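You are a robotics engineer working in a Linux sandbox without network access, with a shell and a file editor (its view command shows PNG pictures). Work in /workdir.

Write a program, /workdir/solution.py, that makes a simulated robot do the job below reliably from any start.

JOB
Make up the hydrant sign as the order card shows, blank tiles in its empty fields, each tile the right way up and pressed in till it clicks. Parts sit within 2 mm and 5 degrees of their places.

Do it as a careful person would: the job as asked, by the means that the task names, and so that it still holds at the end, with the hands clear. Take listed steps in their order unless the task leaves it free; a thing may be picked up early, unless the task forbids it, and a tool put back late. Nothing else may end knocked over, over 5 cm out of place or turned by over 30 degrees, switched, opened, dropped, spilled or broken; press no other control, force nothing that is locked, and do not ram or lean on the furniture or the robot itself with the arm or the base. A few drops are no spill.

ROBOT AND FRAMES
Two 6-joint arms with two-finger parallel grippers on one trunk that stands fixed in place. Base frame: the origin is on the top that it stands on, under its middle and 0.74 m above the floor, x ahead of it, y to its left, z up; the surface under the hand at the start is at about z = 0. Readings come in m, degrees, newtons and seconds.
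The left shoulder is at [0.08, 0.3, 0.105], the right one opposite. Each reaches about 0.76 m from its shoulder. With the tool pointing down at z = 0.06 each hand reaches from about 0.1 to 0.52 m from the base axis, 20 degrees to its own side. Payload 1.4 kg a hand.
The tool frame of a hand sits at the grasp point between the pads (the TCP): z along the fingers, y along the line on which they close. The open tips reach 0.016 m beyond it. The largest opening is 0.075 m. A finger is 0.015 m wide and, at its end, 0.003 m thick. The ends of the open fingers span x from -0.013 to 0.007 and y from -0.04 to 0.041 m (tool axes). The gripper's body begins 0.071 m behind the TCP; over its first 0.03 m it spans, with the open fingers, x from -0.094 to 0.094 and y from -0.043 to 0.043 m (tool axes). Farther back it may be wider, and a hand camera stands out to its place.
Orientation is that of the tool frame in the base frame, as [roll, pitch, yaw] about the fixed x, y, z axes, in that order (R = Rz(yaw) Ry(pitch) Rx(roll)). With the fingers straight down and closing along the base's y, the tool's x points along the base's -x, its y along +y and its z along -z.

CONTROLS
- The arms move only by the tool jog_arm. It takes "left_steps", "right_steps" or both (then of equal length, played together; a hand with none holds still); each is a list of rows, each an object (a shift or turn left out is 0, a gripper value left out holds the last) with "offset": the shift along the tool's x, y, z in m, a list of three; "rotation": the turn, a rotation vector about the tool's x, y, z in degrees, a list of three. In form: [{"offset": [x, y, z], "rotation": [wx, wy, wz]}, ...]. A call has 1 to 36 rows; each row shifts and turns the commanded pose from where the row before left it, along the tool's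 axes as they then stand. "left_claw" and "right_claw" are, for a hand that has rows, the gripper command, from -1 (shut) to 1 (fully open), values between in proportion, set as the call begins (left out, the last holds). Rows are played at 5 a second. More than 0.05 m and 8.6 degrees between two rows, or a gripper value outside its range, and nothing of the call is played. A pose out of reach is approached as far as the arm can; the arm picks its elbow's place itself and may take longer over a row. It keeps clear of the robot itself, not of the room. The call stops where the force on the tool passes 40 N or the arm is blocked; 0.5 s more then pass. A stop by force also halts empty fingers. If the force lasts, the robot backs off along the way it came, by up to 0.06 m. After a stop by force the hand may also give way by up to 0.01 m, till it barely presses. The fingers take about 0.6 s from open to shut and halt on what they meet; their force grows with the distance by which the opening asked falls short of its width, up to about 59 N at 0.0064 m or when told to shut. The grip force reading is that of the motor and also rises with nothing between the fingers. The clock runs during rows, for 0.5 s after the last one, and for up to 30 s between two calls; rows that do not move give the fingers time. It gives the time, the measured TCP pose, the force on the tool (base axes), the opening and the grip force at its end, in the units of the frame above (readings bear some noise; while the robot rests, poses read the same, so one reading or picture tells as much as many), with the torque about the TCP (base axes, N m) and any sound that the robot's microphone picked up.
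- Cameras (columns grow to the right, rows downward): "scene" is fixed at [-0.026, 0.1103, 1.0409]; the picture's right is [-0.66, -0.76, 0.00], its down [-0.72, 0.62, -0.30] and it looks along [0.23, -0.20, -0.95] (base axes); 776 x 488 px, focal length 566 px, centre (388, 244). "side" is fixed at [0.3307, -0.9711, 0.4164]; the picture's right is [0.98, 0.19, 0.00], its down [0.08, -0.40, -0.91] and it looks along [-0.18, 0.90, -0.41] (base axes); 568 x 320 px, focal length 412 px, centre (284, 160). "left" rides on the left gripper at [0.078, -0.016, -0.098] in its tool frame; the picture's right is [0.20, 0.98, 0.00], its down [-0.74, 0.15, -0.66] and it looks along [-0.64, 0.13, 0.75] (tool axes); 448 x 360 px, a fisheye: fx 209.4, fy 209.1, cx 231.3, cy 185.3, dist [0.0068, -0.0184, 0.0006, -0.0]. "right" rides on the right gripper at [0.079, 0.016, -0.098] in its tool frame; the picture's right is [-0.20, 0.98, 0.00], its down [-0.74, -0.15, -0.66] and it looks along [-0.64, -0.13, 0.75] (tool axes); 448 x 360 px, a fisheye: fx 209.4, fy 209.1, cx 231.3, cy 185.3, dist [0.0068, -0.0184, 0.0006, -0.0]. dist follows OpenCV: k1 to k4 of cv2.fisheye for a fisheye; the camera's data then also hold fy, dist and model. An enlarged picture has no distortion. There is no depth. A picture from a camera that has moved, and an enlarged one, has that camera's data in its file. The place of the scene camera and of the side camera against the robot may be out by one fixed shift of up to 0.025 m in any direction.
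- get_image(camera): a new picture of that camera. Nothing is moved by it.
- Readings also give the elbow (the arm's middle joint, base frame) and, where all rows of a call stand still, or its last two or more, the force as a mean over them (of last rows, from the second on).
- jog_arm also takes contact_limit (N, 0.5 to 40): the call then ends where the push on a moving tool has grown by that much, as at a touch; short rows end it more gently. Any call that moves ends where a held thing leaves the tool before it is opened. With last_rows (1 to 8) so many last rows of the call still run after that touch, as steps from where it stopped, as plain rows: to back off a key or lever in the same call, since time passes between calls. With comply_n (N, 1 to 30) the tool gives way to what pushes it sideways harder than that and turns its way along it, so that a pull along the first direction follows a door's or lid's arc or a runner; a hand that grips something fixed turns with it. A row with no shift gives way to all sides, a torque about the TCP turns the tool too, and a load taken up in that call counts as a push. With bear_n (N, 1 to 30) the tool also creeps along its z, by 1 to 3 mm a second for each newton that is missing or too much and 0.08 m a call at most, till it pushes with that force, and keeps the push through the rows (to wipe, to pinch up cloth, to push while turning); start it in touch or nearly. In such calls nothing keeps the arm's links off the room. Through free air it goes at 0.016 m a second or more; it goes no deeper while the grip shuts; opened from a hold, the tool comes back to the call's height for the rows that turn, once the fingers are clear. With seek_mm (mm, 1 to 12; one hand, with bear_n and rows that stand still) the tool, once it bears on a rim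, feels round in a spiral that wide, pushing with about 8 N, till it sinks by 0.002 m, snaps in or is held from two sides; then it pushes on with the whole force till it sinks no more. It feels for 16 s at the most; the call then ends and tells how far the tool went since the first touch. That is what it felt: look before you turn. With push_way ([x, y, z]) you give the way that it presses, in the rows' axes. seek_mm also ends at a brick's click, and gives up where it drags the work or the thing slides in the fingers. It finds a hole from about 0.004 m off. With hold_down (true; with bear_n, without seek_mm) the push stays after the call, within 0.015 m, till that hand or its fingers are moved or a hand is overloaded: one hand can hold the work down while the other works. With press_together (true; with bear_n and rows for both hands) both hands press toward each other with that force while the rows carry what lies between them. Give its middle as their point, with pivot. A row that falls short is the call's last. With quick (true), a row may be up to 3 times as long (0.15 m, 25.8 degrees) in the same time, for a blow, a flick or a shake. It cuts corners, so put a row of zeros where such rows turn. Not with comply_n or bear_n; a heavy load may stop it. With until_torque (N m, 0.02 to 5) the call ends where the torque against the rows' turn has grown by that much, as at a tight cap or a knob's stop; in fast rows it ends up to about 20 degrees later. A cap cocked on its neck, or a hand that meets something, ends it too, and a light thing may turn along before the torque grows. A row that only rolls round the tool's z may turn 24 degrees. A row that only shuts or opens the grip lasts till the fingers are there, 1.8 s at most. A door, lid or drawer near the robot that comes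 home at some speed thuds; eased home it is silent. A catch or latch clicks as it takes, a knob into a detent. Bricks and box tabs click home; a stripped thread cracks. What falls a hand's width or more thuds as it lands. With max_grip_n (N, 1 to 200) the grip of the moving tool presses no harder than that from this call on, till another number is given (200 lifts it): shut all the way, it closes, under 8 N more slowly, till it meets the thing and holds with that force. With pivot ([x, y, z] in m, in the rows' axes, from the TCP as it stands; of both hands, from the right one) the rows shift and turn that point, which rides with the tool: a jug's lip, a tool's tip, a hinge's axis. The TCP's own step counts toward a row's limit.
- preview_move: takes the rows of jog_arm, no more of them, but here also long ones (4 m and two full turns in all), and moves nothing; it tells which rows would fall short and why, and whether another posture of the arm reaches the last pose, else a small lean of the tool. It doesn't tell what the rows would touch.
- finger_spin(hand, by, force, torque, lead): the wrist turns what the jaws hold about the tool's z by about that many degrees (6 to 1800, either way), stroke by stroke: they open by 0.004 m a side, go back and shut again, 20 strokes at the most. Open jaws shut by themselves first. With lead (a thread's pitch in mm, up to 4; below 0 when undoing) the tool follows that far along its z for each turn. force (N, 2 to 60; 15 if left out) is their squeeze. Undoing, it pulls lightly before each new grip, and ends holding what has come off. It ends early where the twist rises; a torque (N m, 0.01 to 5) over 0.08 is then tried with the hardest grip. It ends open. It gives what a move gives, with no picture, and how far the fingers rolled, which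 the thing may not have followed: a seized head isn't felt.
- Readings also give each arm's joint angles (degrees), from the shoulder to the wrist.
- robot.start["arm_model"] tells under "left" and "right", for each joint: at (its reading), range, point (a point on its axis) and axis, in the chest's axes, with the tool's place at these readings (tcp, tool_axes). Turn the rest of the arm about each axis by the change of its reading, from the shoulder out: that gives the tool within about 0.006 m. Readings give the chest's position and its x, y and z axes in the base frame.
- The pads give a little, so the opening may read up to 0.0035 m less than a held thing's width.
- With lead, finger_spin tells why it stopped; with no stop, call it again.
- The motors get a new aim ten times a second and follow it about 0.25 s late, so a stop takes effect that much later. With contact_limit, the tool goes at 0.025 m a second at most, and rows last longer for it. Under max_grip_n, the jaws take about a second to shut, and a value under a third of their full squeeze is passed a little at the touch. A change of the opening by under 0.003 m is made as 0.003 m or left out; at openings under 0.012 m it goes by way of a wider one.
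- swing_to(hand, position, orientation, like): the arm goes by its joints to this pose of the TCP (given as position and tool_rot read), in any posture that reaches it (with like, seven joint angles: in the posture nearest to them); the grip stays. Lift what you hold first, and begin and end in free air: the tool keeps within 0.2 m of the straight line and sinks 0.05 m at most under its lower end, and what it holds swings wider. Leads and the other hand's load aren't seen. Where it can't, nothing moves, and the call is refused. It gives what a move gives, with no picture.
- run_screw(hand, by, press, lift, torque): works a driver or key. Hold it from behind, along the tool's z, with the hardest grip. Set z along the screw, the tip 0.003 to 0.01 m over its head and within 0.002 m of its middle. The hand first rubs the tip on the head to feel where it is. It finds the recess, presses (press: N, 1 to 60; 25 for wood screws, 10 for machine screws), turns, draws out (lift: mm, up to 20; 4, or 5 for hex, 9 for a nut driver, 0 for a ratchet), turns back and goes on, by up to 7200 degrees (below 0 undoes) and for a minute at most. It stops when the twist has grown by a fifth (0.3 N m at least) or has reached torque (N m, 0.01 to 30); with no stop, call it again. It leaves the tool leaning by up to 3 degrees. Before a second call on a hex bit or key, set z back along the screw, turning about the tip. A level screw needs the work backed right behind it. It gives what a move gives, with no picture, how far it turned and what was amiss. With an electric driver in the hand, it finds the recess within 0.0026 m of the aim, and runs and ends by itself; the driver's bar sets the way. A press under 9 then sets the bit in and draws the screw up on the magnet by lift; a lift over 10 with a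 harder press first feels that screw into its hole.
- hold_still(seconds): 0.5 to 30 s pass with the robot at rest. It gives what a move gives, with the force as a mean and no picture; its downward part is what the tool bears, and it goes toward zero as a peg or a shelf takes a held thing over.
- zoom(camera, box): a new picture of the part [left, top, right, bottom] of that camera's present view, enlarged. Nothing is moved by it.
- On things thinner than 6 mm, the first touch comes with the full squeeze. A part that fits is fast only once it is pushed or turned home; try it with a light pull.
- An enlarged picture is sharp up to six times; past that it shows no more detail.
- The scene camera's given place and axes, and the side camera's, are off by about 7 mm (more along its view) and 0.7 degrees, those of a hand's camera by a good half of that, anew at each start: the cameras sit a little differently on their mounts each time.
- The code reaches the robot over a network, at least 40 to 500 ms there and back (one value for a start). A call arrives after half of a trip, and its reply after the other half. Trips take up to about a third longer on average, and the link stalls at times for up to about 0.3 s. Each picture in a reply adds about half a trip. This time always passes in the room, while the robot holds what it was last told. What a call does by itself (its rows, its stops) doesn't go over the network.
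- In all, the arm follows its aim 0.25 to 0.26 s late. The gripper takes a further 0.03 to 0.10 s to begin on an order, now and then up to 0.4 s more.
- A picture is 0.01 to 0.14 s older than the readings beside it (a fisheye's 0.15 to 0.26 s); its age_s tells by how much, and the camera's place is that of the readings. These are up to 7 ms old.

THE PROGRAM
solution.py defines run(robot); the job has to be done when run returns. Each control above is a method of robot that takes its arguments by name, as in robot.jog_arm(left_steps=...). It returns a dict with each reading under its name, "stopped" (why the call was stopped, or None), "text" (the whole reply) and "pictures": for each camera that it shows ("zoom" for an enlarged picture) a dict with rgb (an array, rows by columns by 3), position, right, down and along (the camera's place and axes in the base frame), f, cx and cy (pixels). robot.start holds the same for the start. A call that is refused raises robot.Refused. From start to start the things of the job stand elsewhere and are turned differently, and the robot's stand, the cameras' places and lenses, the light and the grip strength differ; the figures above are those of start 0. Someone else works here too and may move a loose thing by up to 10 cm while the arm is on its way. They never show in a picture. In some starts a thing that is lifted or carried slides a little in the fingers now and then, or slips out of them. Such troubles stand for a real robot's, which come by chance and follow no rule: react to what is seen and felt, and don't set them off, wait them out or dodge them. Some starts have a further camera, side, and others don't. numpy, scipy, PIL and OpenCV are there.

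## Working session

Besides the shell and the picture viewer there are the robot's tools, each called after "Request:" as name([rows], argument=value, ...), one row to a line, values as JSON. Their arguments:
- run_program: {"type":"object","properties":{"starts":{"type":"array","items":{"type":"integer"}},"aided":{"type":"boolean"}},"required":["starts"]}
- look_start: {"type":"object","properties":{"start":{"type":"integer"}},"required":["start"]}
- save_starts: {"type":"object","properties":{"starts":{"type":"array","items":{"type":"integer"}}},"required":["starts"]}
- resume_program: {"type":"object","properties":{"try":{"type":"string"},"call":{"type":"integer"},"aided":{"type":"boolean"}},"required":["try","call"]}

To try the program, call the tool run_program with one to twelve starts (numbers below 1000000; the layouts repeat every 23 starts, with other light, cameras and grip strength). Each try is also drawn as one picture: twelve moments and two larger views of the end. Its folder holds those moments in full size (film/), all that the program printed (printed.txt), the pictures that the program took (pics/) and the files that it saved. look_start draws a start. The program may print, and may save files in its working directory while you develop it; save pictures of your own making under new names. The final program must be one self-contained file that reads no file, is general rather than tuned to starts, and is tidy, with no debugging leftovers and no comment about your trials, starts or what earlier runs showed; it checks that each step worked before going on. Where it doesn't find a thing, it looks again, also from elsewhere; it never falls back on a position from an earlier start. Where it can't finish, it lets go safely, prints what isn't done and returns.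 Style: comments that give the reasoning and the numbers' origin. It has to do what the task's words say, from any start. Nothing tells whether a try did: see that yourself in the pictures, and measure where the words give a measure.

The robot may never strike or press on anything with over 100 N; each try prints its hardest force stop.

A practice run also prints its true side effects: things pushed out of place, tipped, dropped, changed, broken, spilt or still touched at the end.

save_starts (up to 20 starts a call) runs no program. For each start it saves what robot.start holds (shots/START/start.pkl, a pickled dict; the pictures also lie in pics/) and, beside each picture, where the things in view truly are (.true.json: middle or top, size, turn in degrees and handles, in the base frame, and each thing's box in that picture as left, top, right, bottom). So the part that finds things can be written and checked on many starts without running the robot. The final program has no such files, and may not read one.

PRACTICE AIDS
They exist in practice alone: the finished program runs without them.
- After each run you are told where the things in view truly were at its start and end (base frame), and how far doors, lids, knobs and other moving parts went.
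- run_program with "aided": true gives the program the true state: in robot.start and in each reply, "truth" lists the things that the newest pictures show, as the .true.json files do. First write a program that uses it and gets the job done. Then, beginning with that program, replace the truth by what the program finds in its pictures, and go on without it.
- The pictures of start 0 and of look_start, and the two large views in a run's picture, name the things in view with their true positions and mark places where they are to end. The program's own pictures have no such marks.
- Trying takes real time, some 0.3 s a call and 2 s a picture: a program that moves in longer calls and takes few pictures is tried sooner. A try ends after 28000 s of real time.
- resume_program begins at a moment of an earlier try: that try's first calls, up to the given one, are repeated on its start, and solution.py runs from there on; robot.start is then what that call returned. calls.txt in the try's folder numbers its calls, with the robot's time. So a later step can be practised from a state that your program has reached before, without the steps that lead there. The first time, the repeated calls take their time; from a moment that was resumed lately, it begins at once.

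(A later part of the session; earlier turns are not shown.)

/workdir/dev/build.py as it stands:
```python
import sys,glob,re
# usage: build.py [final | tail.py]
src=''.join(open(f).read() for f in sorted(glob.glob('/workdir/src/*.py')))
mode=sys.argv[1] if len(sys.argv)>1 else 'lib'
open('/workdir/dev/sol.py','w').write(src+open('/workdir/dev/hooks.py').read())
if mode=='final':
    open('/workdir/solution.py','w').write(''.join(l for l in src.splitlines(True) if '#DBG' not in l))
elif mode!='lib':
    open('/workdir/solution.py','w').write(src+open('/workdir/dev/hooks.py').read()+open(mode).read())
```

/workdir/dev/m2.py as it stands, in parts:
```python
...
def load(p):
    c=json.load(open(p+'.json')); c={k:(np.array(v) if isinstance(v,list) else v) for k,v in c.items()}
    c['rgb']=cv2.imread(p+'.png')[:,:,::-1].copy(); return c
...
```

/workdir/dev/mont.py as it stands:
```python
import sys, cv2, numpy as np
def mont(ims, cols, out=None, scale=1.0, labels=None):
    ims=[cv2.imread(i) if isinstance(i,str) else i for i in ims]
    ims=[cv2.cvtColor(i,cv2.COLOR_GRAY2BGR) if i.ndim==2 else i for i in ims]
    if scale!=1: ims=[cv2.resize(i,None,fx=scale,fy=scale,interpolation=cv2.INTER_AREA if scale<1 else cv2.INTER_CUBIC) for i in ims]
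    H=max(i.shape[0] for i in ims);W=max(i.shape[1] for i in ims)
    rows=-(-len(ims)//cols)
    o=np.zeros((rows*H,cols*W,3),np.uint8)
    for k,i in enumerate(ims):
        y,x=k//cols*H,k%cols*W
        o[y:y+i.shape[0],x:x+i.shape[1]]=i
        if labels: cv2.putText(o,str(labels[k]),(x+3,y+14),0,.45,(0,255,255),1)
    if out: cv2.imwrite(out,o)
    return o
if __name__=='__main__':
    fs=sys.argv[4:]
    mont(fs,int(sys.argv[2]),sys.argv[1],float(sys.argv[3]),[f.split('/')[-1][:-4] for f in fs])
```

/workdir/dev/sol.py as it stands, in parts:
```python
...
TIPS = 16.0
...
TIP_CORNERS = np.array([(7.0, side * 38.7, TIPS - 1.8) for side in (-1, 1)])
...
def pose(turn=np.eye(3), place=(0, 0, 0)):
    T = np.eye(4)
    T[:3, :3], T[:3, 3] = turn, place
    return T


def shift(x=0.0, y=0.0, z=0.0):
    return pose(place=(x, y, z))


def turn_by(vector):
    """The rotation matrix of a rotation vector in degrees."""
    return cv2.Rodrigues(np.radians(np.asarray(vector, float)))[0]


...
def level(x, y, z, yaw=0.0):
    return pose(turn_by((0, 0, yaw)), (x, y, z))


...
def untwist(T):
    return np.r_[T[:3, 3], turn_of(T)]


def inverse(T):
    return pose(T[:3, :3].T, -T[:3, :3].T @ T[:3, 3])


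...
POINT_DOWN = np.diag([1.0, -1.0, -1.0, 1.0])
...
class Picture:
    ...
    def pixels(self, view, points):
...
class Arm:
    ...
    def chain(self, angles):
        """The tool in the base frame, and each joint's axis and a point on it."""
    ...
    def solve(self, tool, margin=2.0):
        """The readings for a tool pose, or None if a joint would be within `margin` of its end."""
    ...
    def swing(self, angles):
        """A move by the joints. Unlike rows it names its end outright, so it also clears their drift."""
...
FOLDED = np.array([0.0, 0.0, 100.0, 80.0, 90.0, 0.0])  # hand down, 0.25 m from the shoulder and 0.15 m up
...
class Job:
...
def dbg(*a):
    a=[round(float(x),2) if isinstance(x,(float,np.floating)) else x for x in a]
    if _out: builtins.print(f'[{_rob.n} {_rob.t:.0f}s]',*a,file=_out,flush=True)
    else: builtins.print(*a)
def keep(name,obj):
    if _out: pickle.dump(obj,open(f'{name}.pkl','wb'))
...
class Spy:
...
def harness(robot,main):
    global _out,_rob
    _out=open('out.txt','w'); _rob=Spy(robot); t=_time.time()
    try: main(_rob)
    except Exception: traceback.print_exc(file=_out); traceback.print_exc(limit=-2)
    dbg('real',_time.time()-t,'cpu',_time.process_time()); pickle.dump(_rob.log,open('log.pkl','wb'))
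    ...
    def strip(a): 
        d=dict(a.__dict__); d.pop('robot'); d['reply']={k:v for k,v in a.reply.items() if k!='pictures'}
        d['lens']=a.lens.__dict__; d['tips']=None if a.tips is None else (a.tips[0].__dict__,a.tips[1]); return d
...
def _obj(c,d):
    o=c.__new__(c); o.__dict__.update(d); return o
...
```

View /workdir/view/a.png

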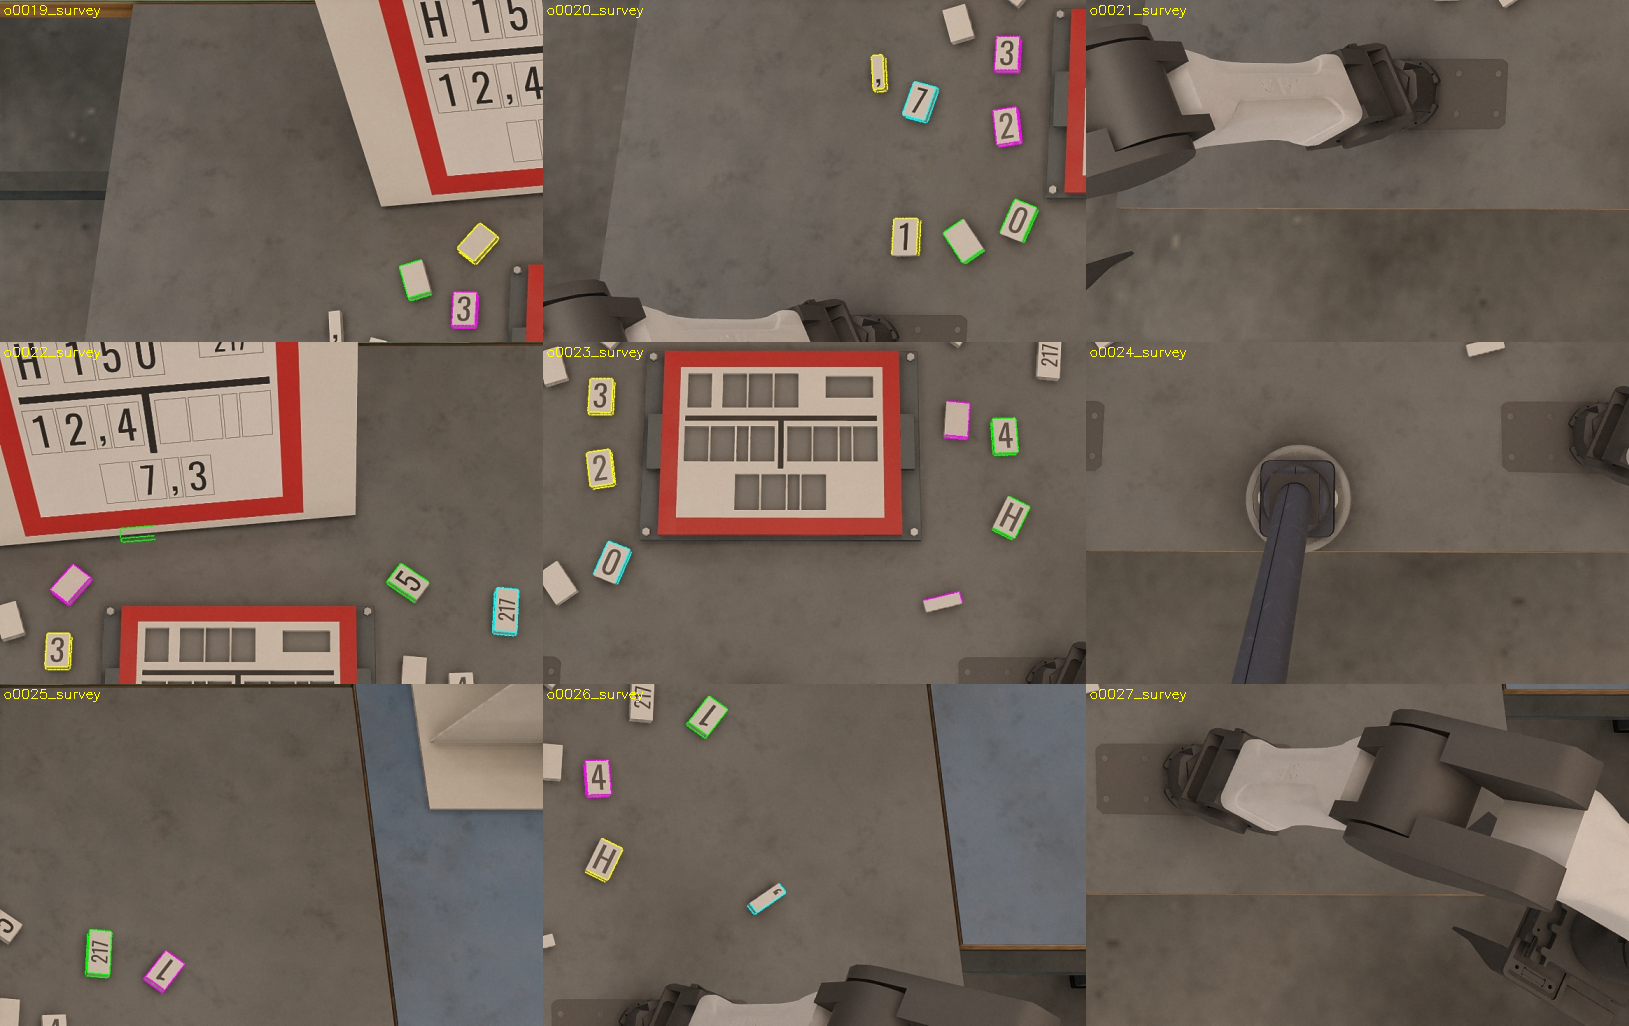

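View /workdir/view/b.png

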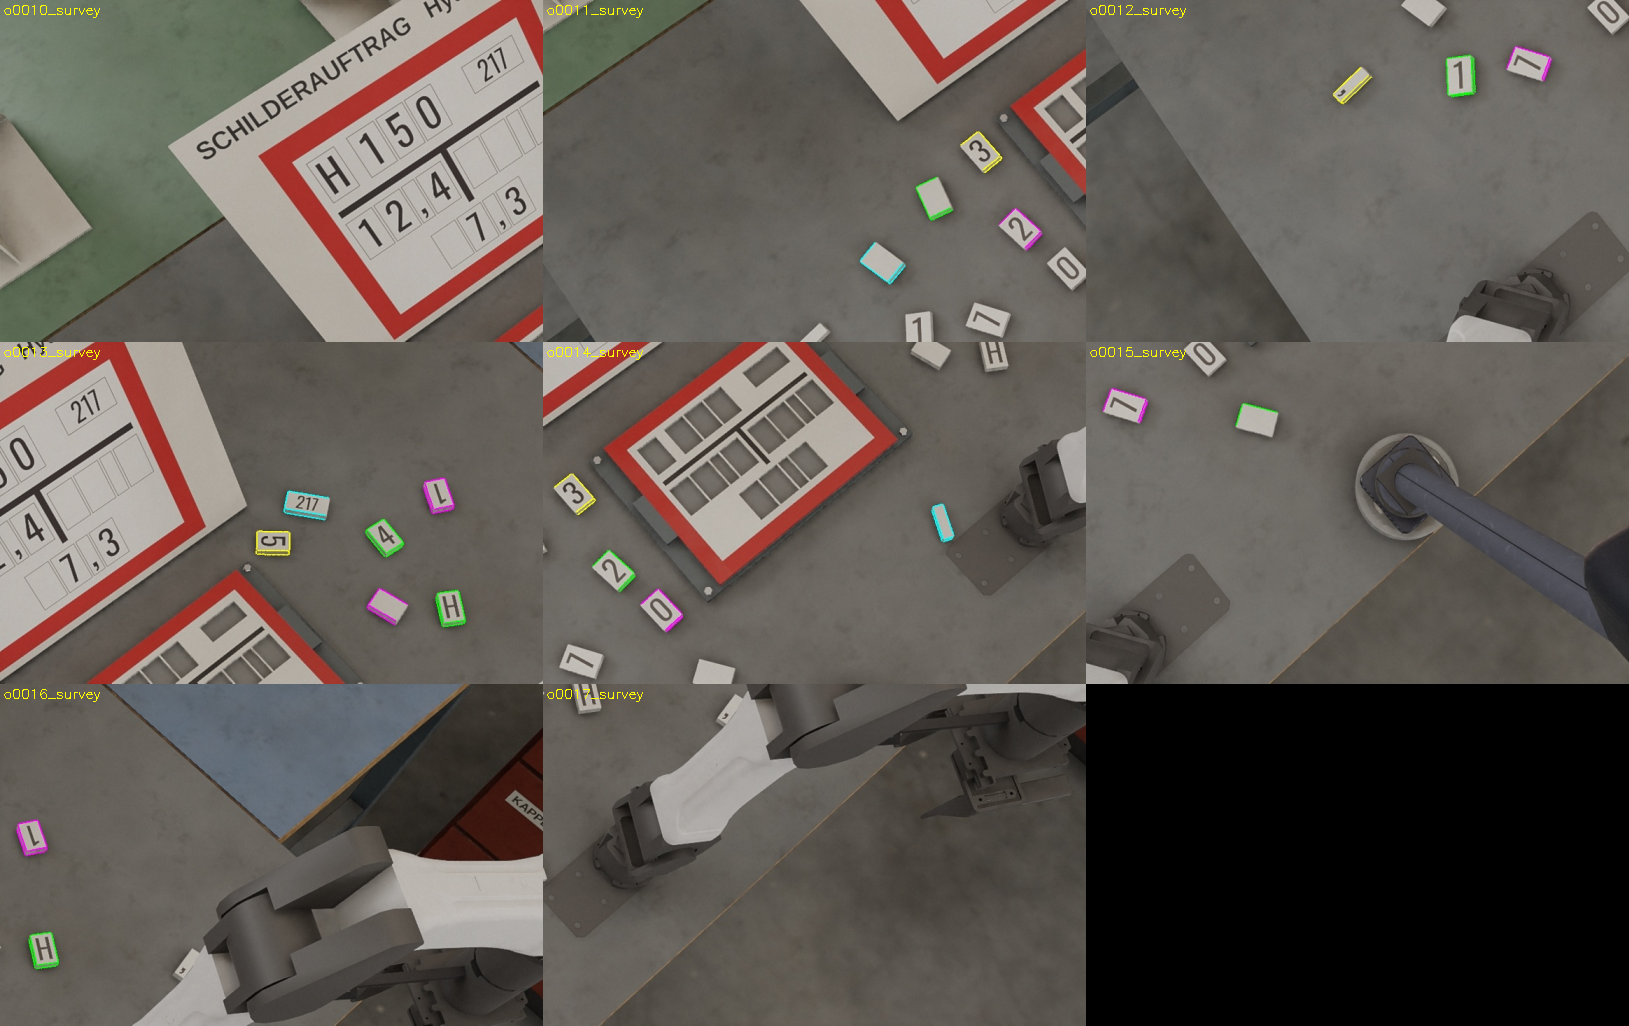

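```bash
cd /workdir && grep -E "PLAN|TROUBLE|hover|flat|touch|locate|held" runs/017_start1/out.txt | cut -c1-170 | sed -n '1,200p' | awk '/\(5, /{f=1} f' | head -60
```

```text
[305 524s] PLAN right (25.0, 38.0) [-325.73  -52.     -7.3     0.      0.     44.99] 0 (5, 0)
[314 542s] held 0.7 36.7 [ -0.73   0.12 -12.95   0.08   0.96   0.11] moved [-0.03  0.12  0.14  0.08  1.04  0.11]
[318 548s] locate 1.0 0 [ 2.72  0.92 -4.86 -0.03 -0.07  0.29] F [-0.61  0.09  0.7 ]
[318 548s] held 0.87 36.7 [ -0.86   0.14 -13.01   0.08   0.97   0.08] moved [-0.13  0.02 -0.07  0.    0.01 -0.03]
[318 548s] hover [-2.79  1.89 -5.38 -0.38 -0.27 -0.02]
[320 551s] locate 1.0 0 [ 3.29  0.99 -5.2  -0.03 -0.05  0.28] F [-0.89  0.42  0.22]
[320 551s] held 0.9 36.7 [ -1.02   0.27 -13.19   0.12   0.98   0.14] moved [-0.16  0.13 -0.19  0.04  0.01  0.06]
[320 551s] hover [-0.14 -0.03 -1.94 -0.19 -0.16  0.13]
[322 556s] locate 0.98 0 [ 3.27  1.08 -4.81 -0.1   0.03  0.02] F [-1.2   0.59  3.2 ]
[322 556s] flat 5 [-1.54 15.4  -0.17  2.63  0.56 -0.07]
[324 560s] locate 1.0 0 [ 2.53  0.31 -5.25  0.1  -0.09  0.25] F [-0.44  1.48  0.21]
[324 560s] held 0.93 36.7 [ -1.16   0.26 -13.38   0.09   0.58   0.06] moved [-0.13 -0.01 -0.19 -0.03 -0.4  -0.08]
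[324 560s] hover [ 0.88  2.14  0.84  0.15 -0.48  0.03]
[326 562s] locate 1.0 0 [ 2.2   0.75 -5.35  0.13 -0.1   0.18] F [-0.76  1.26  0.36]
[326 562s] held 0.9 36.7 [ -1.24   0.24 -13.51   0.08   0.53   0.01] moved [-0.09 -0.02 -0.13 -0.01 -0.05 -0.05]
[326 562s] hover [ 0.43  0.58  0.6   0.03 -0.16 -0.47]
[328 568s] locate 0.98 0 [ 2.08  0.16 -0.88 -0.04 -0.02  0.37] F [-1.79 -1.61  5.6 ]
[328 568s] flat 5 [  0.91 -19.1    3.43  -3.84   0.73   0.16]
[330 571s] locate 1.0 0 [ 2.67  0.99 -5.19 -0.01 -0.02  0.29] F [ 0.04 -0.68 -0.82]
[330 571s] held 0.98 36.7 [ -1.51   0.34 -13.82   0.1    0.36   0.07] moved [-0.26  0.1  -0.31  0.03 -0.17  0.06]
[330 571s] hover [-1.33  0.33  1.05  0.07 -0.16  0.05]
[332 576s] locate 1.0 0 [ 3.5   1.18 -4.74  0.09 -0.02  0.03] F [-1.1  -0.01  3.6 ]
[332 576s] flat 5 [-1.9  14.23 -0.76  2.26  0.62 -0.09]
[334 581s] locate 1.0 0 [ 2.98  0.16 -5.3   0.1  -0.11  0.33] F [-1.14  1.03  0.05]
[334 581s] held 0.84 36.7 [ -1.63   0.34 -13.98   0.08   0.11   0.02] moved [-0.12  0.   -0.15 -0.02 -0.25 -0.05]
[334 581s] hover [-0.66  0.93 -0.02 -0.29 -0.53  0.07]
[336 586s] locate 1.0 0 [ 1.64 -0.27 -0.56 -0.   -0.07  0.35] F [-2.09 -1.81  4.5 ]
[336 586s] flat 5 [  1.12 -21.89   3.81  -4.99   0.64  -0.12]
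[336 586s] TROUBLE a tile does not go into its recess
[355 607s] PLAN right (12.0, 38.0) [  69.27 -166.3    -7.3     0.     -0.     66.91] 180 (11, 0)
[360 625s] PLAN right (25.0, 38.0) [-184.31   -7.82   -7.3     0.      0.     -0.06] 0 (5, 0)
[369 642s] held 0.75 37.0 [ -1.18   0.09 -10.92   0.04   1.17   0.07] moved [ 0.11  0.09 -0.14  0.04  0.94  0.07]
[373 648s] locate 1.0 0 [ 2.85  0.93 -4.81 -0.02 -0.06  0.26] F [-0.11  0.05  0.52]
[373 648s] held 0.92 37.0 [ -1.27   0.08 -11.05   0.04   1.47   0.04] moved [-0.09 -0.   -0.13 -0.    0.29 -0.02]
[373 648s] hover [-1.82  0.73 -7.77 -0.34 -0.12 -0.07]
[375 653s] locate 1.0 0 [ 3.56  1.22 -4.78  0.09 -0.01  0.02] F [-1.2   0.09  3.  ]
[375 653s] flat 5 [-1.55 15.09 -0.16  2.47  1.14 -0.14]
[377 657s] locate 1.0 0 [ 1.8   0.7  -5.26  0.11 -0.07  0.11] F [-0.84  1.08  0.26]
[377 657s] held 0.89 37.0 [ -1.43   0.1  -11.23   0.05   1.52   0.04] moved [-0.15  0.02 -0.18  0.01  0.06 -0.  ]
[377 657s] hover [ 0.3   1.94  0.45 -0.01 -0.1  -0.45]
[379 663s] locate 0.98 0 [ 1.29 -0.36 -0.26  0.05 -0.11  0.34] F [-2.29 -1.51  5.3 ]
[379 663s] flat 5 [  1.55 -23.38   4.53  -5.17   0.7   -0.32]
[381 666s] locate 1.0 0 [ 2.79  0.73 -5.01 -0.01 -0.08  0.3 ] F [-0.17 -0.06 -0.36]
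[381 666s] held 0.86 37.0 [ -1.59   0.21 -11.43   0.08   1.57   0.12] moved [-0.16  0.11 -0.21  0.03  0.04  0.07]
[381 666s] hover [-2.1   0.7  -0.5   0.01  0.31 -0.03]
[383 668s] locate 1.0 0 [ 2.99  1.25 -4.99  0.09 -0.07  0.2 ] F [-0.1  -0.18 -0.04]
[383 668s] held 0.98 37.0 [ -1.68   0.34 -11.57   0.09   1.75   0.16] moved [-0.09  0.12 -0.14  0.01  0.19  0.04]
[383 668s] hover [ 0.33  1.48 -0.06 -0.04 -0.01  0.07]
[385 674s] locate 1.0 0 [ 3.42  1.37 -4.96 -0.13  0.06 -0.02] F [-1.31  1.39  2.9 ]
[385 674s] flat 5 [-2.13 15.27 -0.96  2.92  0.82 -0.21]
[387 678s] locate 1.0 0 [ 3.05 -0.03 -5.47  0.09 -0.1   0.29] F [-1.31  1.31  0.34]
[387 678s] held 0.85 37.0 [ -1.76   0.33 -11.66   0.07   1.74   0.11] moved [-0.07 -0.   -0.09 -0.02 -0.01 -0.05]
[387 678s] hover [-1.12  1.46  0.31  0.04  0.11  0.05]
[389 683s] locate 1.0 0 [ 1.24 -0.32 -0.48  0.01 -0.11  0.39] F [-2.29 -2.01  5.1 ]
[389 683s] flat 5 [  1.06 -22.09   3.71  -4.79   0.55  -0.06]
[389 683s] TROUBLE a tile does not go into its recess
[408 704s] PLAN right (12.0, 38.0) [  69.27 -166.29   -7.3     0.     -0.     66.88] 180 (11, 0)
[413 722s] PLAN right (25.0, 38.0) [-184.76   -9.5    -7.3     0.      0.     -0.03] 0 (5, 0)
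[422 739s] held 0.87 37.0 [ -2.15   0.09 -12.62   0.07   1.38   0.11] moved [-0.41  0.09  0.24  0.07  1.19  0.11]
[426 745s] locate 1.0 0 [ 2.03  1.63 -4.68 -0.03 -0.02  0.12] F [-0.41 -0.07  0.77]
```

```bash
cd /workdir && cat > dev/dist.py <<'E'
import json,glob,numpy as np,pickle
for s in range(23):
    th={}
    for f in glob.glob(f'shots/{s}/pics/*.true.json'):
        for t in json.load(open(f))['things']:
            th[(t['name'],tuple(t['centre']))]=t
    st=pickle.load(open(f'shots/{s}/start.pkl','rb'))
    out=[]
    for (n,c),t in th.items():
        if 'tile' in n:
            d=[np.hypot(c[0]-.06,c[1]-y) for y in (.3,-.3)]
            if min(d)<.15:
                k=int(np.argmin(d)); az=np.degrees(np.arctan2(c[1]-(.3,-.3)[k],c[0]-.06))
                out.append(f"{'LR'[k]} d{1000*min(d):.0f}/{1000*max(d):.0f} az{az:.0f} rel{(t['yaw']-az)%180:.0f} w{t['size'][0]*1000:.0f}")
    print(s,sum('tile' in n for n,c in th),out)
print(st['arm_model']['left'])
E
python3 dev/dist.py
```

```text
0 16 ['R d97/524 az54 rel11 w12']
1 16 ['R d92/596 az7 rel150 w12']
2 16 ['R d112/603 az4 rel10 w12']
3 16 ['L d118/578 az-16 rel107 w25', 'R d145/494 az52 rel142 w12', 'L d143/520 az-40 rel166 w25']
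4 16 []
5 16 ['R d143/551 az27 rel141 w12', 'L d115/525 az-45 rel122 w25']
6 16 ['R d101/554 az32 rel88 w25', 'L d116/560 az-25 rel109 w12']
7 16 ['R d141/542 az31 rel76 w25', 'R d134/616 az-0 rel74 w25', 'L d133/524 az-40 rel145 w25']
8 16 []
9 16 ['L d123/548 az-30 rel120 w25', 'R d150/487 az54 rel109 w12']
10 16 ['L d145/507 az-45 rel167 w25']
11 16 ['L d104/524 az-50 rel140 w25']
12 16 []
13 16 ['R d83/549 az42 rel27 w12']
14 16 ['L d98/674 az46 rel14 w12']
15 16 []
16 16 ['L d92/625 az11 rel177 w12']
17 16 ['R d112/508 az58 rel7 w25', 'R d140/556 az25 rel52 w25', 'L d142/666 az22 rel148 w12', 'R d145/691 az-33 rel127 w12']
18 16 ['R d130/560 az24 rel63 w25', 'L d130/595 az-8 rel116 w25', 'L d114/527 az-44 rel100 w25']
19 16 ['R d90/590 az11 rel169 w12']
20 16 ['L d110/521 az-50 rel166 w25', 'L d144/620 az1 rel85 w25']
21 16 ['L d114/594 az-9 rel119 w12', 'R d129/471 az90 rel46 w12', 'L d129/503 az-53 rel173 w25']
22 16 ['R d141/726 az-61 rel16 w25', 'R d105/618 az-5 rel109 w12']
{'at': [0.42, 25.31, 0.0, 75.98, 79.6, 89.73, 0.51], 'range': [[-148.0, 173.0], [-88.0, 118.0], [0.0, 0.0], [2.0, 175.0], [-88.0, 88.0], [2.0, 178.0], [-118.0, 118.0]], 'point': [[0.06, 0.3, -0.0409], [0.08, 0.2998, 0.0], [0.08, 0.2998, 0.0], [0.1929, 0.299, 0.2387], [0.4448, 0.2971, 0.2496], [0.4832, 0.2969, 0.175], [0.4432, 0.297, 0.1403]], 'axis': [[0.0, 0.0, -1.0], [0.0074, 1.0, 0.0], [0.0, 0.0, 0.0], [0.0074, 1.0, 0.0], [0.0074, 1.0, 0.0], [0.9999, -0.0074, -0.0154], [0.0155, 0.0046, 0.9999]], 'slides': [False, False, False, False, False, False, False], 'tcp': [0.3971, 0.2963, 0.01], 'tool_axes': [[-0.9999, -0.0014, 0.0155], [-0.0015, 1.0, -0.0046], [-0.0155, -0.0046, -0.9999]]}
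```

```bash
cd /workdir && python3 dev/mont.py view/a.png 3 1.1 runs/017_start1/o0320_{locate,held}.jpg runs/017_start1/o0322_locate.jpg runs/017_start1/o0326_held.jpg runs/017_start1/o0328_locate.jpg runs/017_start1/o0334_held.jpg; grep -E "^\[(30[5-9]|31[0-9]|32[0-3]) " runs/017_start1/out.txt | cut -c1-250 | grep -v locate
```

```text
[305 524s] seen 0.68 [-0.26  7.4  -2.4  -0.   -0.02  0.35] 0.94 rise 14.0
[305 524s] PLAN right (25.0, 38.0) [-325.73  -52.     -7.3     0.      0.     44.99] 0 (5, 0)
[309 534s] seen 1.0 [-0.97  4.08  5.84  0.01  0.03  0.64] 0.01 rise 0.15
[310 538s] creep [ 67.04  49.19  49.2   82.54  88.62 -66.98] move [ 0.19  1.2   6.25 -7.02  0.09 -0.98] used [ 0.23  0.52  0.24 -0.16  0.18 -0.47] lag [ 0.25  0.92 -0.17  0.25  0.25 -0.22] miss [-0.2  -0.63 -1.25  0.35 -0.22 -0.23]
[311 538s] near 0.0 0.64 place [-329.89  -50.35   -1.43    0.      0.07   45.65] off [0.71 1.19 1.19 0.23 0.08 0.12]
[314 542s] held 0.7 36.7 [ -0.73   0.12 -12.95   0.08   0.96   0.11] moved [-0.03  0.12  0.14  0.08  1.04  0.11]
[317 548s] creep [ 36.6   15.91 101.51  64.64  83.58 -53.3 ] move [-0.13  0.34  2.23 -2.97 -0.15  0.28] used [-0.31  0.68  0.08  0.   -0.25  0.45] lag [-0.23  0.26  0.54 -0.36 -0.16  0.35] miss [-0.15 -0.51  0.19 -0.29  0.11  0.21]
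[318 548s] held 0.87 36.7 [ -0.86   0.14 -13.01   0.08   0.97   0.08] moved [-0.13  0.02 -0.07  0.    0.01 -0.03]
[318 548s] hover [-2.79  1.89 -5.38 -0.38 -0.27 -0.02]
[319 551s] creep [ 36.38  16.66 103.28  62.03  83.35 -52.93] move [-0.34 -1.17  0.3   0.58  0.02 -0.26] used [-0.31 -0.59  0.26  0.37  0.   -0.37] lag [-0.34 -0.63 -0.02  0.49  0.03 -0.23] miss [ 0.52  0.77  1.32 -0.17  0.09 -0.15]
[320 551s] held 0.9 36.7 [ -1.02   0.27 -13.19   0.12   0.98   0.14] moved [-0.16  0.13 -0.19  0.04  0.01  0.06]
[320 551s] hover [-0.14 -0.03 -1.94 -0.19 -0.16  0.13]
[322 556s] flat 5 [-1.54 15.4  -0.17  2.63  0.56 -0.07]
[323 560s] creep [ 37.95  17.33 104.96  57.43  90.61 -51.35] move [-0.4  -5.86  3.59 -1.07 -3.15 -0.15] used [-0.31 -0.61  0.26 -0.14 -0.25 -0.37] lag [-0.2  -0.4   0.3  -0.08 -0.39 -0.06] miss [ 0.37 -1.39 -1.22  0.33 -0.06 -0.21]
```

View /workdir/view/a.png

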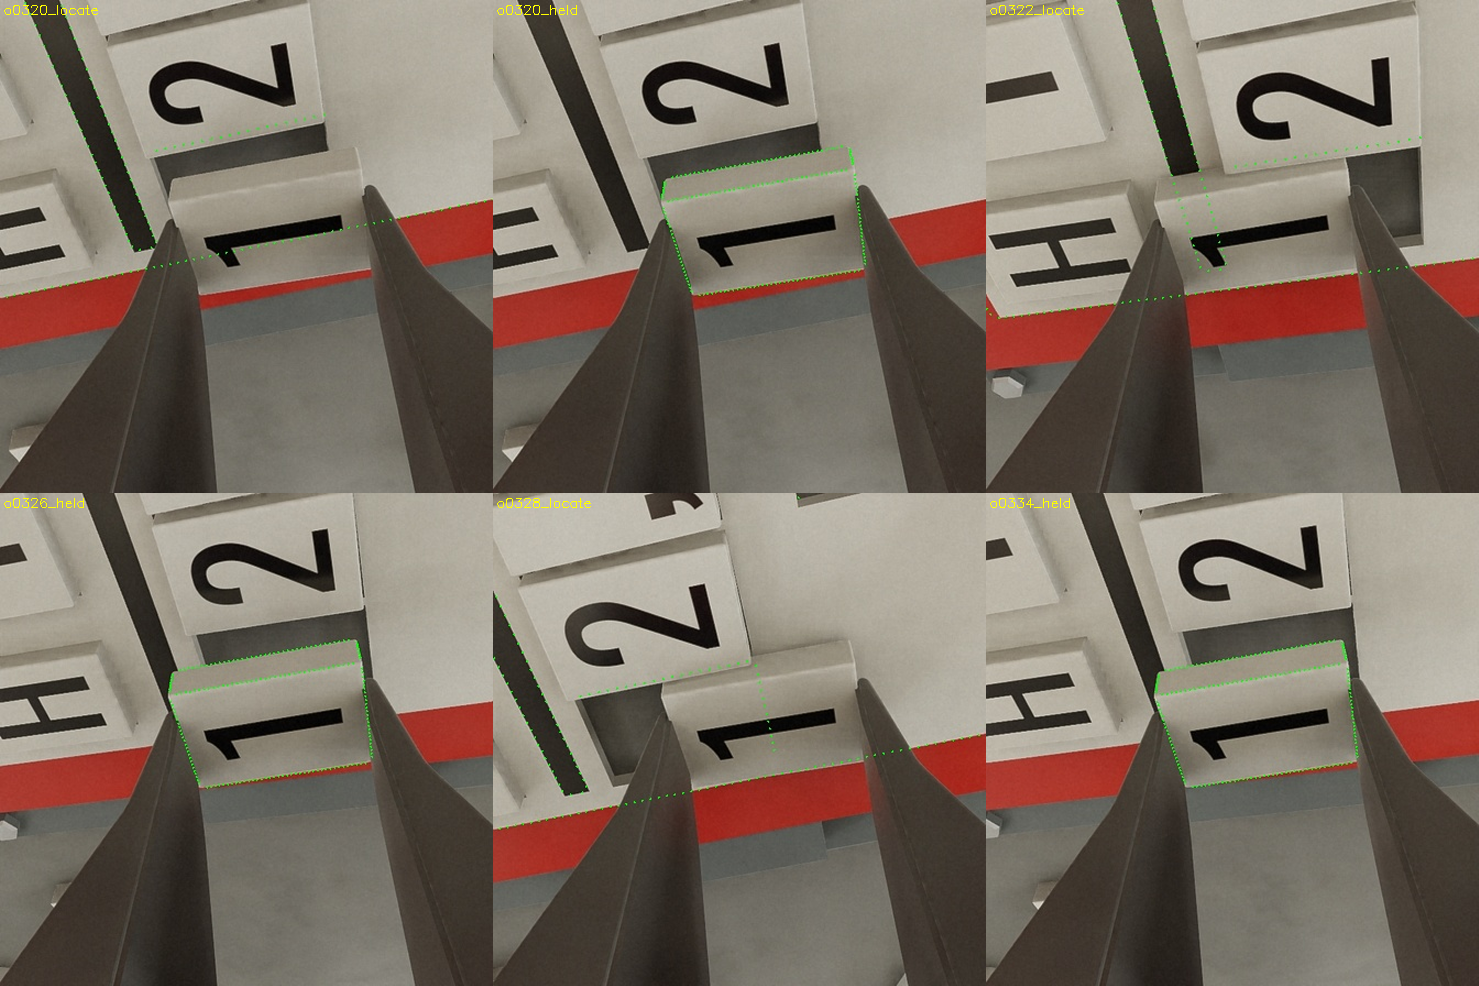

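```bash
cd /workdir && for s in 0 3 1; do echo == $s; grep -E "PLAN|TROUBLE|flat|touch|held|near|heard" runs/017_start$s/out.txt | python3 -c "
import sys,re
h=[];line=''
for l in sys.stdin:
    if 'PLAN' in l: print(line); line=re.sub(r'\[[-\d. ]+\]','',l.split(']',1)[1].strip().replace('PLAN ','').replace('.0',''),1)+' '; h=[]
    elif 'near' in l: near=l.split('off')[1].strip()
    elif 'held' in l: h.append(re.findall(r'\[([-\d. ]+)\]',l)[0].split())
    elif 'flat' in l: line+='| h0 %s,%s h %s,%s flat %s '%(h[0][0],h[0][2],h[-1][0],h[-1][2],' '.join(re.findall(r'\[([-\d. ]+)\]',l)[0].split()[:3]))
    elif 'touch' in l: line+='touch '+' '.join(re.findall(r'\[([-\d. ]+)\]',l)[0].split())
    elif 'TROUBLE' in l: line+=' T:'+l.split('TROUBLE')[1].strip()[:25]
print(line)" | cut -c1-260; done
```

```text
== 0

right (25, 38)  180 (2, 180) | h0 -0.19,-10.82 h -0.45,-11.01 flat -0.45 0.15 0.36 touch 0.01 0.31 1.45
right (50, 24)  180 (4, 180) | h0 -2.04,-11.76 h -2.07,-11.77 flat -0.6 0.3 -0.37 touch -0.82 -2.01 1.49
right (25, 38)  0 (0, 0) 
right (25, 38)  180 (0, 180) | h0 -1.18,-11.02 h -1.34,-11.12 flat -0.62 0.15 0.21 touch -1.28 0.04 1.51
right (25, 38)  0 (3, 0) 
right (25, 38)  0 (1, 0) | h0 -0.74,-11.97 h -0.57,-12.14 flat -0.47 0.22 -0.38 touch 0.47 0.04 1.46
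right (12, 38)  180 (11, 0)  T:the right arm fell short 
right (25, 38)  0 (3, 0) 
right (12, 38)  180 (11, 0)  T:the right arm fell short 
left (12, 38)  90 [-247.88 -127.23   -7.3    -0.     -0.   -135.  ] 
right (25, 38)  0 (3, 0) | h0 -0.92,-12.62 h -1.21,-13.16 flat -1.42 0.05 -0.61 | h0 -0.92,-12.62 h -1.39,-13.41 flat -1.63 -0.56 -0.89 | h0 -0.92,-12.62 h -1.52,-13.61 flat -1.72 0.05 -1.11 | h0 -0.92,-12.62 h -1.63,-13.75 flat -1.82 -0.53 -1.27  T:a tile doe
right (25, 38)  0 (3, 0) | h0 0.48,-11.5 h 0.29,-11.76 flat -1.01 0.08 0.17 touch 0.6 -1.43 1.44
right (12, 38)  180 (11, 0)  T:the right arm fell short 
right (12, 38)  180 (11, 0)  T:the right arm fell short 
right (12, 38)  180 (11, 0)  T:the right arm fell short 
== 3

right (12, 38)  180 (11, 180) | h0 -0.8,-11.33 h -0.67,-11.58 flat 1.87 2.05 2.96 | h0 -0.8,-11.33 h -0.79,-11.75 flat -0.44 -0.61 -0. touch -1.9 -0.23 1.59
right (12, 38)  0 (7, 0) | h0 -0.95,-11.22 h -1.04,-11.39 flat 1.13 2.48 2.16 | h0 -0.95,-11.22 h -1.12,-11.47 flat -1.2 -0.45 0.15 touch -1.04 -0.68 1.59
right (25, 38)  0 (10, 0) | h0 -0.61,-13. h -0.86,-13.26 flat -0.22 0.22 0.18 touch -1.35 0.81 1.58
right (25, 38)  0 (8, 0) | h0 0.22,-12.7 h 0.07,-12.86 flat -1.23 0.3 -0.04 touch -0.5 -1.3 1.57
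right (25, 38)  90 [-138.97 -151.59   -7.3     0.      0.      0.  ] 
right (25, 38)  0 (3, 0) 
right (25, 38)  270 [1811 128.43  -7.3    0.     0.   -45.  ] 
right (25, 38)  0 (2, 0) | h0 0.14,-12.78 h 0.01,-12.89 flat -0.33 0.3 0.08 touch -1.07 -0.11 1.37
right (25, 38)  90 [ 1013 -151.58   -7.3     0.      0.      0.  ] 
right (50, 24)  180 [2811  88.43  -7.3    0.     0.     0.  ]  T:no clear way for the righ
left (25, 38)  0 (9, 180) | h0 0.51,-12.55 h 0.55,-12.61 flat 0.7 0.15 0.26 touch 0.06 -3.01 1.72
left (25, 38)  180 (1, 0)  T:the fingers do not settle
== 1

right (12, 38)  180 (11, 0)  T:the right arm fell short 
right (12, 38)  180 (11, 0) 
right (25, 38)  0 (1, 0) | h0 -1.08,-12.53 h -1.13,-12.57 flat -1.03 0.34 -0.69 touch -2.41 -1.62 1.59
right (50, 24)  180 (4, 180) | h0 -2.31,-11.04 h -2.45,-11.17 flat 0.07 0.24 0.51 touch 1.57 -0.65 1.66
right (12, 38)  0 (7, 0) | h0 -1.9,-11.93 h -1.75,-11.99 flat -0.93 0.1 -0.4 touch -0.89 0.41 1.76
right (25, 38)  180 (0, 0) | h0 -0.49,-11.9 h -0.69,-11.99 flat 0.79 0.42 0.4 touch 1.2 -2.21 1.66
right (25, 38)  0 (8, 180) | h0 -1.77,-12.12 h -1.69,-12.35 flat 0.04 0.36 0.16 touch -0.44 -2.57 1.76
right (25, 38)  180 (6, 180) | h0 -0.52,-12.95 h -0.64,-13.04 flat -0.46 0.27 0.21 touch -0.32 1.26 1.74<string>:5: DeprecationWarning: 'count' is passed as positional argument
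<string>:5: DeprecationWarning: 'count' is passed as positional argument
<string>:5: DeprecationWarning: 'count' is passed as positional argument
Traceback (most recent call last):
  File "<string>", line 7, in <module>
    elif 'held' in l: h.append(re.findall(r'\[([-\d. ]+)\]',l)[0].split())
                               ~~~~~~~~~~~~~~~~~~~~~~~~~~~~~~~^^^
IndexError: list index out of range
```

```bash
cd /workdir && grep -E " (cal|sight) " runs/017_start5/out.txt | cut -c1-170 | head -16; grep -hE " cal " runs/017_start{0,1,3,5}/out.txt | awk '{k=$3; if(p!=""&&k!=pk)print p; p=$0; pk=k} END{print p}' | cut -c1-170; python3 dev/mont.py view/a.png 4 0.8 $(ls runs/017_start5/o*_cal.jpg | head -7)
```

```text
[31 48s] left sight 0.93 [48.64 37.35 62.91 79.44 89.77  4.03]
[31 48s] left cal [  0.3    0.14  -1.54   2.1   -0.02  -0.02  -0.59   0.64  -0.04   0.1    0.1  323.98 -14.81  17.66 -90.27] rms 0.37
[35 53s] left sight 1.0 [43.91 32.81 73.19 75.91 88.26 43.05]
[35 53s] left cal [  0.32   0.17  -1.45   2.24   0.06  -0.52   0.45   1.54  -0.15   0.     0.   324.88 -15.74  17.69 -90.12] rms 0.37
[39 60s] left sight 1.0 [ 44.6   35.23  70.92  74.62  88.05 -45.24]
[39 60s] left cal [  0.4    0.12  -1.51   2.23   0.26  -0.18   0.39   1.12  -0.13   0.06  -0.   324.86 -15.72  17.61 -89.97] rms 0.43
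[43 64s] left sight 1.0 [ 63.04  48.09  48.75  83.46  87.81 -27.59]
[43 64s] left cal [  0.81  -0.19  -1.62   2.28   0.54  -0.24   0.59   0.76  -0.07   0.08  -0.04 325.98 -16.9   16.57 -89.64] rms 0.52
[47 70s] left sight 1.0 [ 54.87  22.74  91.03  68.08  87.91 -35.34]
[47 70s] left cal [  0.49  -0.17  -1.35   2.27   0.4   -0.58   0.2    1.8   -0.04   0.08   0.   325.5  -16.44  17.89 -89.8 ] rms 0.57
[51 75s] left sight 1.0 [ 56.46  27.77  81.58  71.36  87.77 -68.24]
[51 75s] left cal [  0.37  -0.08  -1.34   2.29   0.45  -0.73   0.01   1.86  -0.02   0.07  -0.01 325.06 -16.2   18.16 -89.79] rms 0.61
[55 83s] left sight 1.0 [40.82 28.21 83.44 69.83 87.71 80.19]
[55 83s] left cal [  0.4    0.01  -1.47   2.28   0.44  -0.62   0.37   1.62  -0.01   0.08  -0.01 325.26 -16.4   17.87 -89.78] rms 0.6
[55 83s] left cal [ -1.71  -0.17   0.94   2.31   0.92  -1.25  -0.95  10.46  -0.09   0.83  -0.97 322.99 -11.66  25.76 -88.13] rms 2.26
[64 103s] right sight 0.89 [43.98 27.93 78.03 73.73 89.74 -1.27]
[34 42s] left cal [   0.67   -0.6    -8.16   -0.63    2.93    0.89   -6.53    5.07   -0.2     0.37    0.01  353.13 -129.94   13.42  -90.94] rms 1.06
[67 84s] right cal [  -0.1     0.27   -0.67   -0.31   -0.83    1.57   -1.67    2.67   -0.03   -0.11    0.49  319.6  -120.07   15.16  -89.72] rms 0.63
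[46 62s] left cal [   0.94    0.02   -0.25   -1.46    0.48   -2.83   -1.58    6.18   -0.14    1.03    0.02  315.97 -226.28   16.75  -91.06] rms 0.78
[79 110s] right cal [  -0.41    0.54   -1.53    1.26   -0.15   -5.19   -2.06   -0.46    0.09   -0.02   -0.15  323.   -223.02   14.18  -90.29] rms 0.7
[56 76s] left cal [  0.53   0.14   3.87   1.47   0.72   0.12  -0.75  -7.02  -0.36   0.05  -0.32 301.58 -18.98  17.75 -90.  ] rms 0.99
[89 127s] right cal [ -0.07   0.56   4.73  -1.32  -0.31  -0.44   0.08  -0.53   0.2    0.03   0.1  292.54 -14.55  16.79 -89.24] rms 0.78
[55 83s] left cal [ -1.71  -0.17   0.94   2.31   0.92  -1.25  -0.95  10.46  -0.09   0.83  -0.97 322.99 -11.66  25.76 -88.13] rms 2.26
[88 134s] right cal [  0.35   0.57   0.61   1.43  -0.5    3.89  -5.43   4.13   0.14  -0.1    0.72 315.99 -22.25  15.12 -90.55] rms 1.12
```

View /workdir/view/a.png

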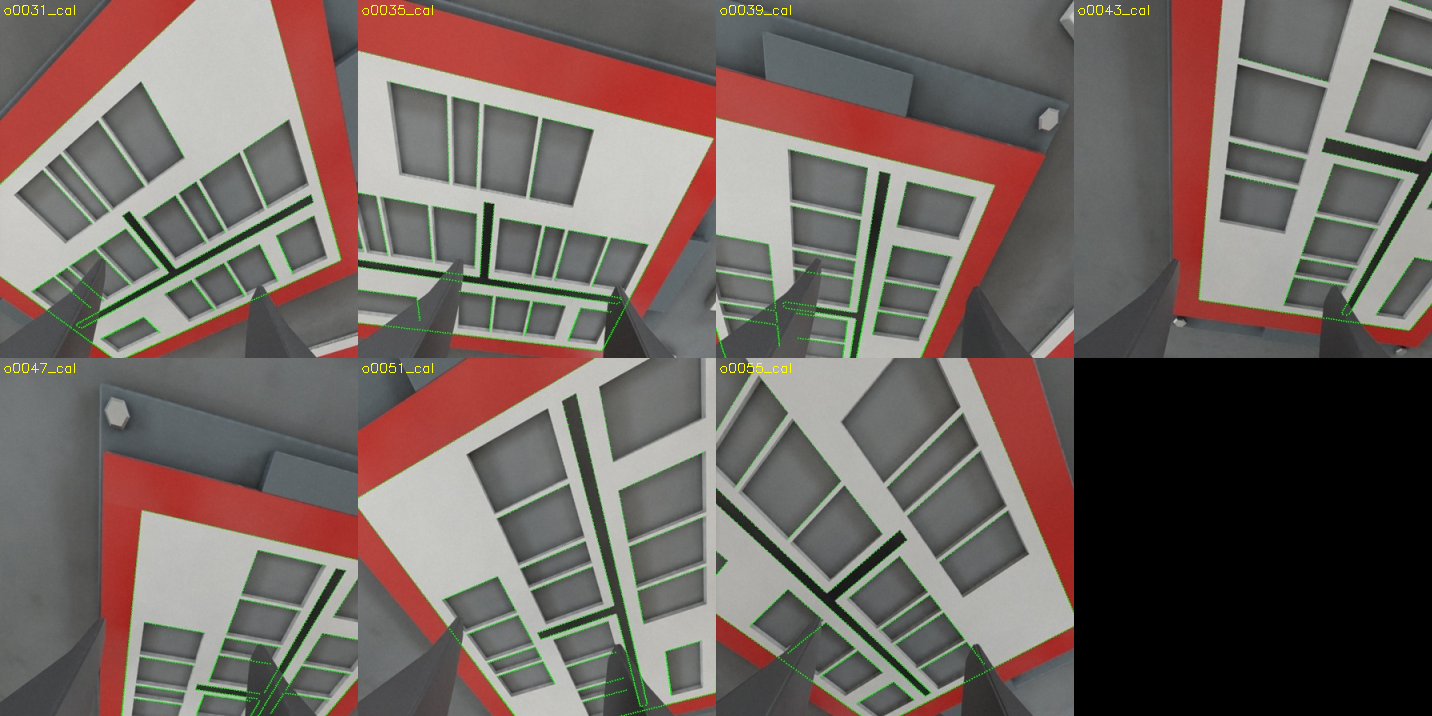

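```bash
cd /workdir && cat > dev/tips.py <<'E'
from sol import *
import sys,glob
from mont import mont
ims=[];lab=[]
for f in sys.argv[1:]:
    pd,br,px,mount,given=pickle.load(open(f,'rb')); pic=_obj(Picture,pd) if False else Picture.__new__(Picture); pic.__dict__.update(pd)
    for k in range(2):
        c=pic.pixels(inverse(given),TIP_CORNERS[k]); p=cv2.getRectSubPix(br,(81,81),tuple(c)); p=cv2.resize(p,None,fx=3,fy=3,interpolation=cv2.INTER_CUBIC)
        p=cv2.cvtColor(np.clip(p,0,255).astype(np.uint8),cv2.COLOR_GRAY2BGR)
        cv2.circle(p,tuple(((px[k]-c+40)*3+1).round().astype(int).tolist()),2,(0,0,255),-1); cv2.circle(p,(121,121),2,(0,255,0),-1)
        ims.append(p); lab.append(f[-22:-4])
mont(ims,4,'view/a.png',1,lab)
E
python3 dev/tips.py runs/017_start{5,0,1,3}/tips_*.pkl
```

```text
(no output)
```

View /workdir/view/a.png

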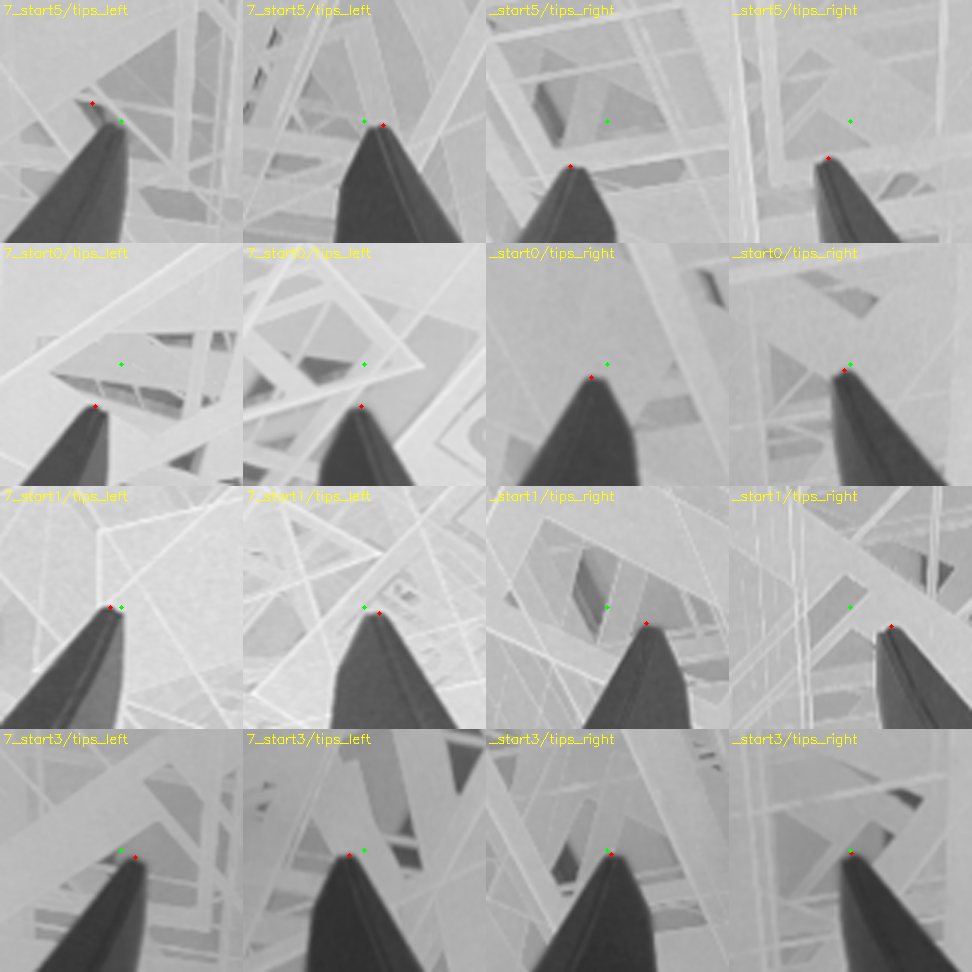

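```bash
cd /workdir && cat > dev/x7.py <<'E'
def main(robot):
    job=Job(robot); arm=job.arms[1]; arm.swing(FOLDED)
    foot=arm.foot(); first=True
    for az in (5,50):
      for tilt in (0,-15,-30,15):
        line=[]
        for spin in range(-120,121,15):
            def tool(d,z=4.9): return level(*(foot[:2]+d*np.array([np.cos(np.radians(az)),np.sin(np.radians(az))])),z,az+180+spin)@pose(turn_by((0,tilt,0)))@shift(z=TIPS)@POINT_DOWN
            ds=[d for d in range(200,55,-5) if d<=150 or d==200]; ok=[]
            for d in ds:
                q=arm.solve(tool(d),1)
                if q is not None: ok.append((d,q))
            if not ok: line.append('  -'); continue
            path=list(np.linspace(arm.aim,ok[0][1],9))+[q for _,q in ok[1:]]
            rows=[]
            for a,b in zip(path,path[1:]):
                s=untwist(inverse(arm.chain(a)[0])@arm.chain(b)[0]); rows.append({'offset':(s[:3]/1000).tolist(),'rotation':s[3:].tolist()})
            r=robot.robot.preview_move(right_steps=rows)
            if first: dbg({k:v for k,v in r.items() if k!='pictures'}); first=False
            keep(f'p_{az}_{tilt}_{spin}',(r['text'],[d for d,_ in ok],[q for _,q in ok]))
def run(robot): harness(robot,main)
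E
python3 dev/build.py dev/x7.py
```

```text
(no output)
```

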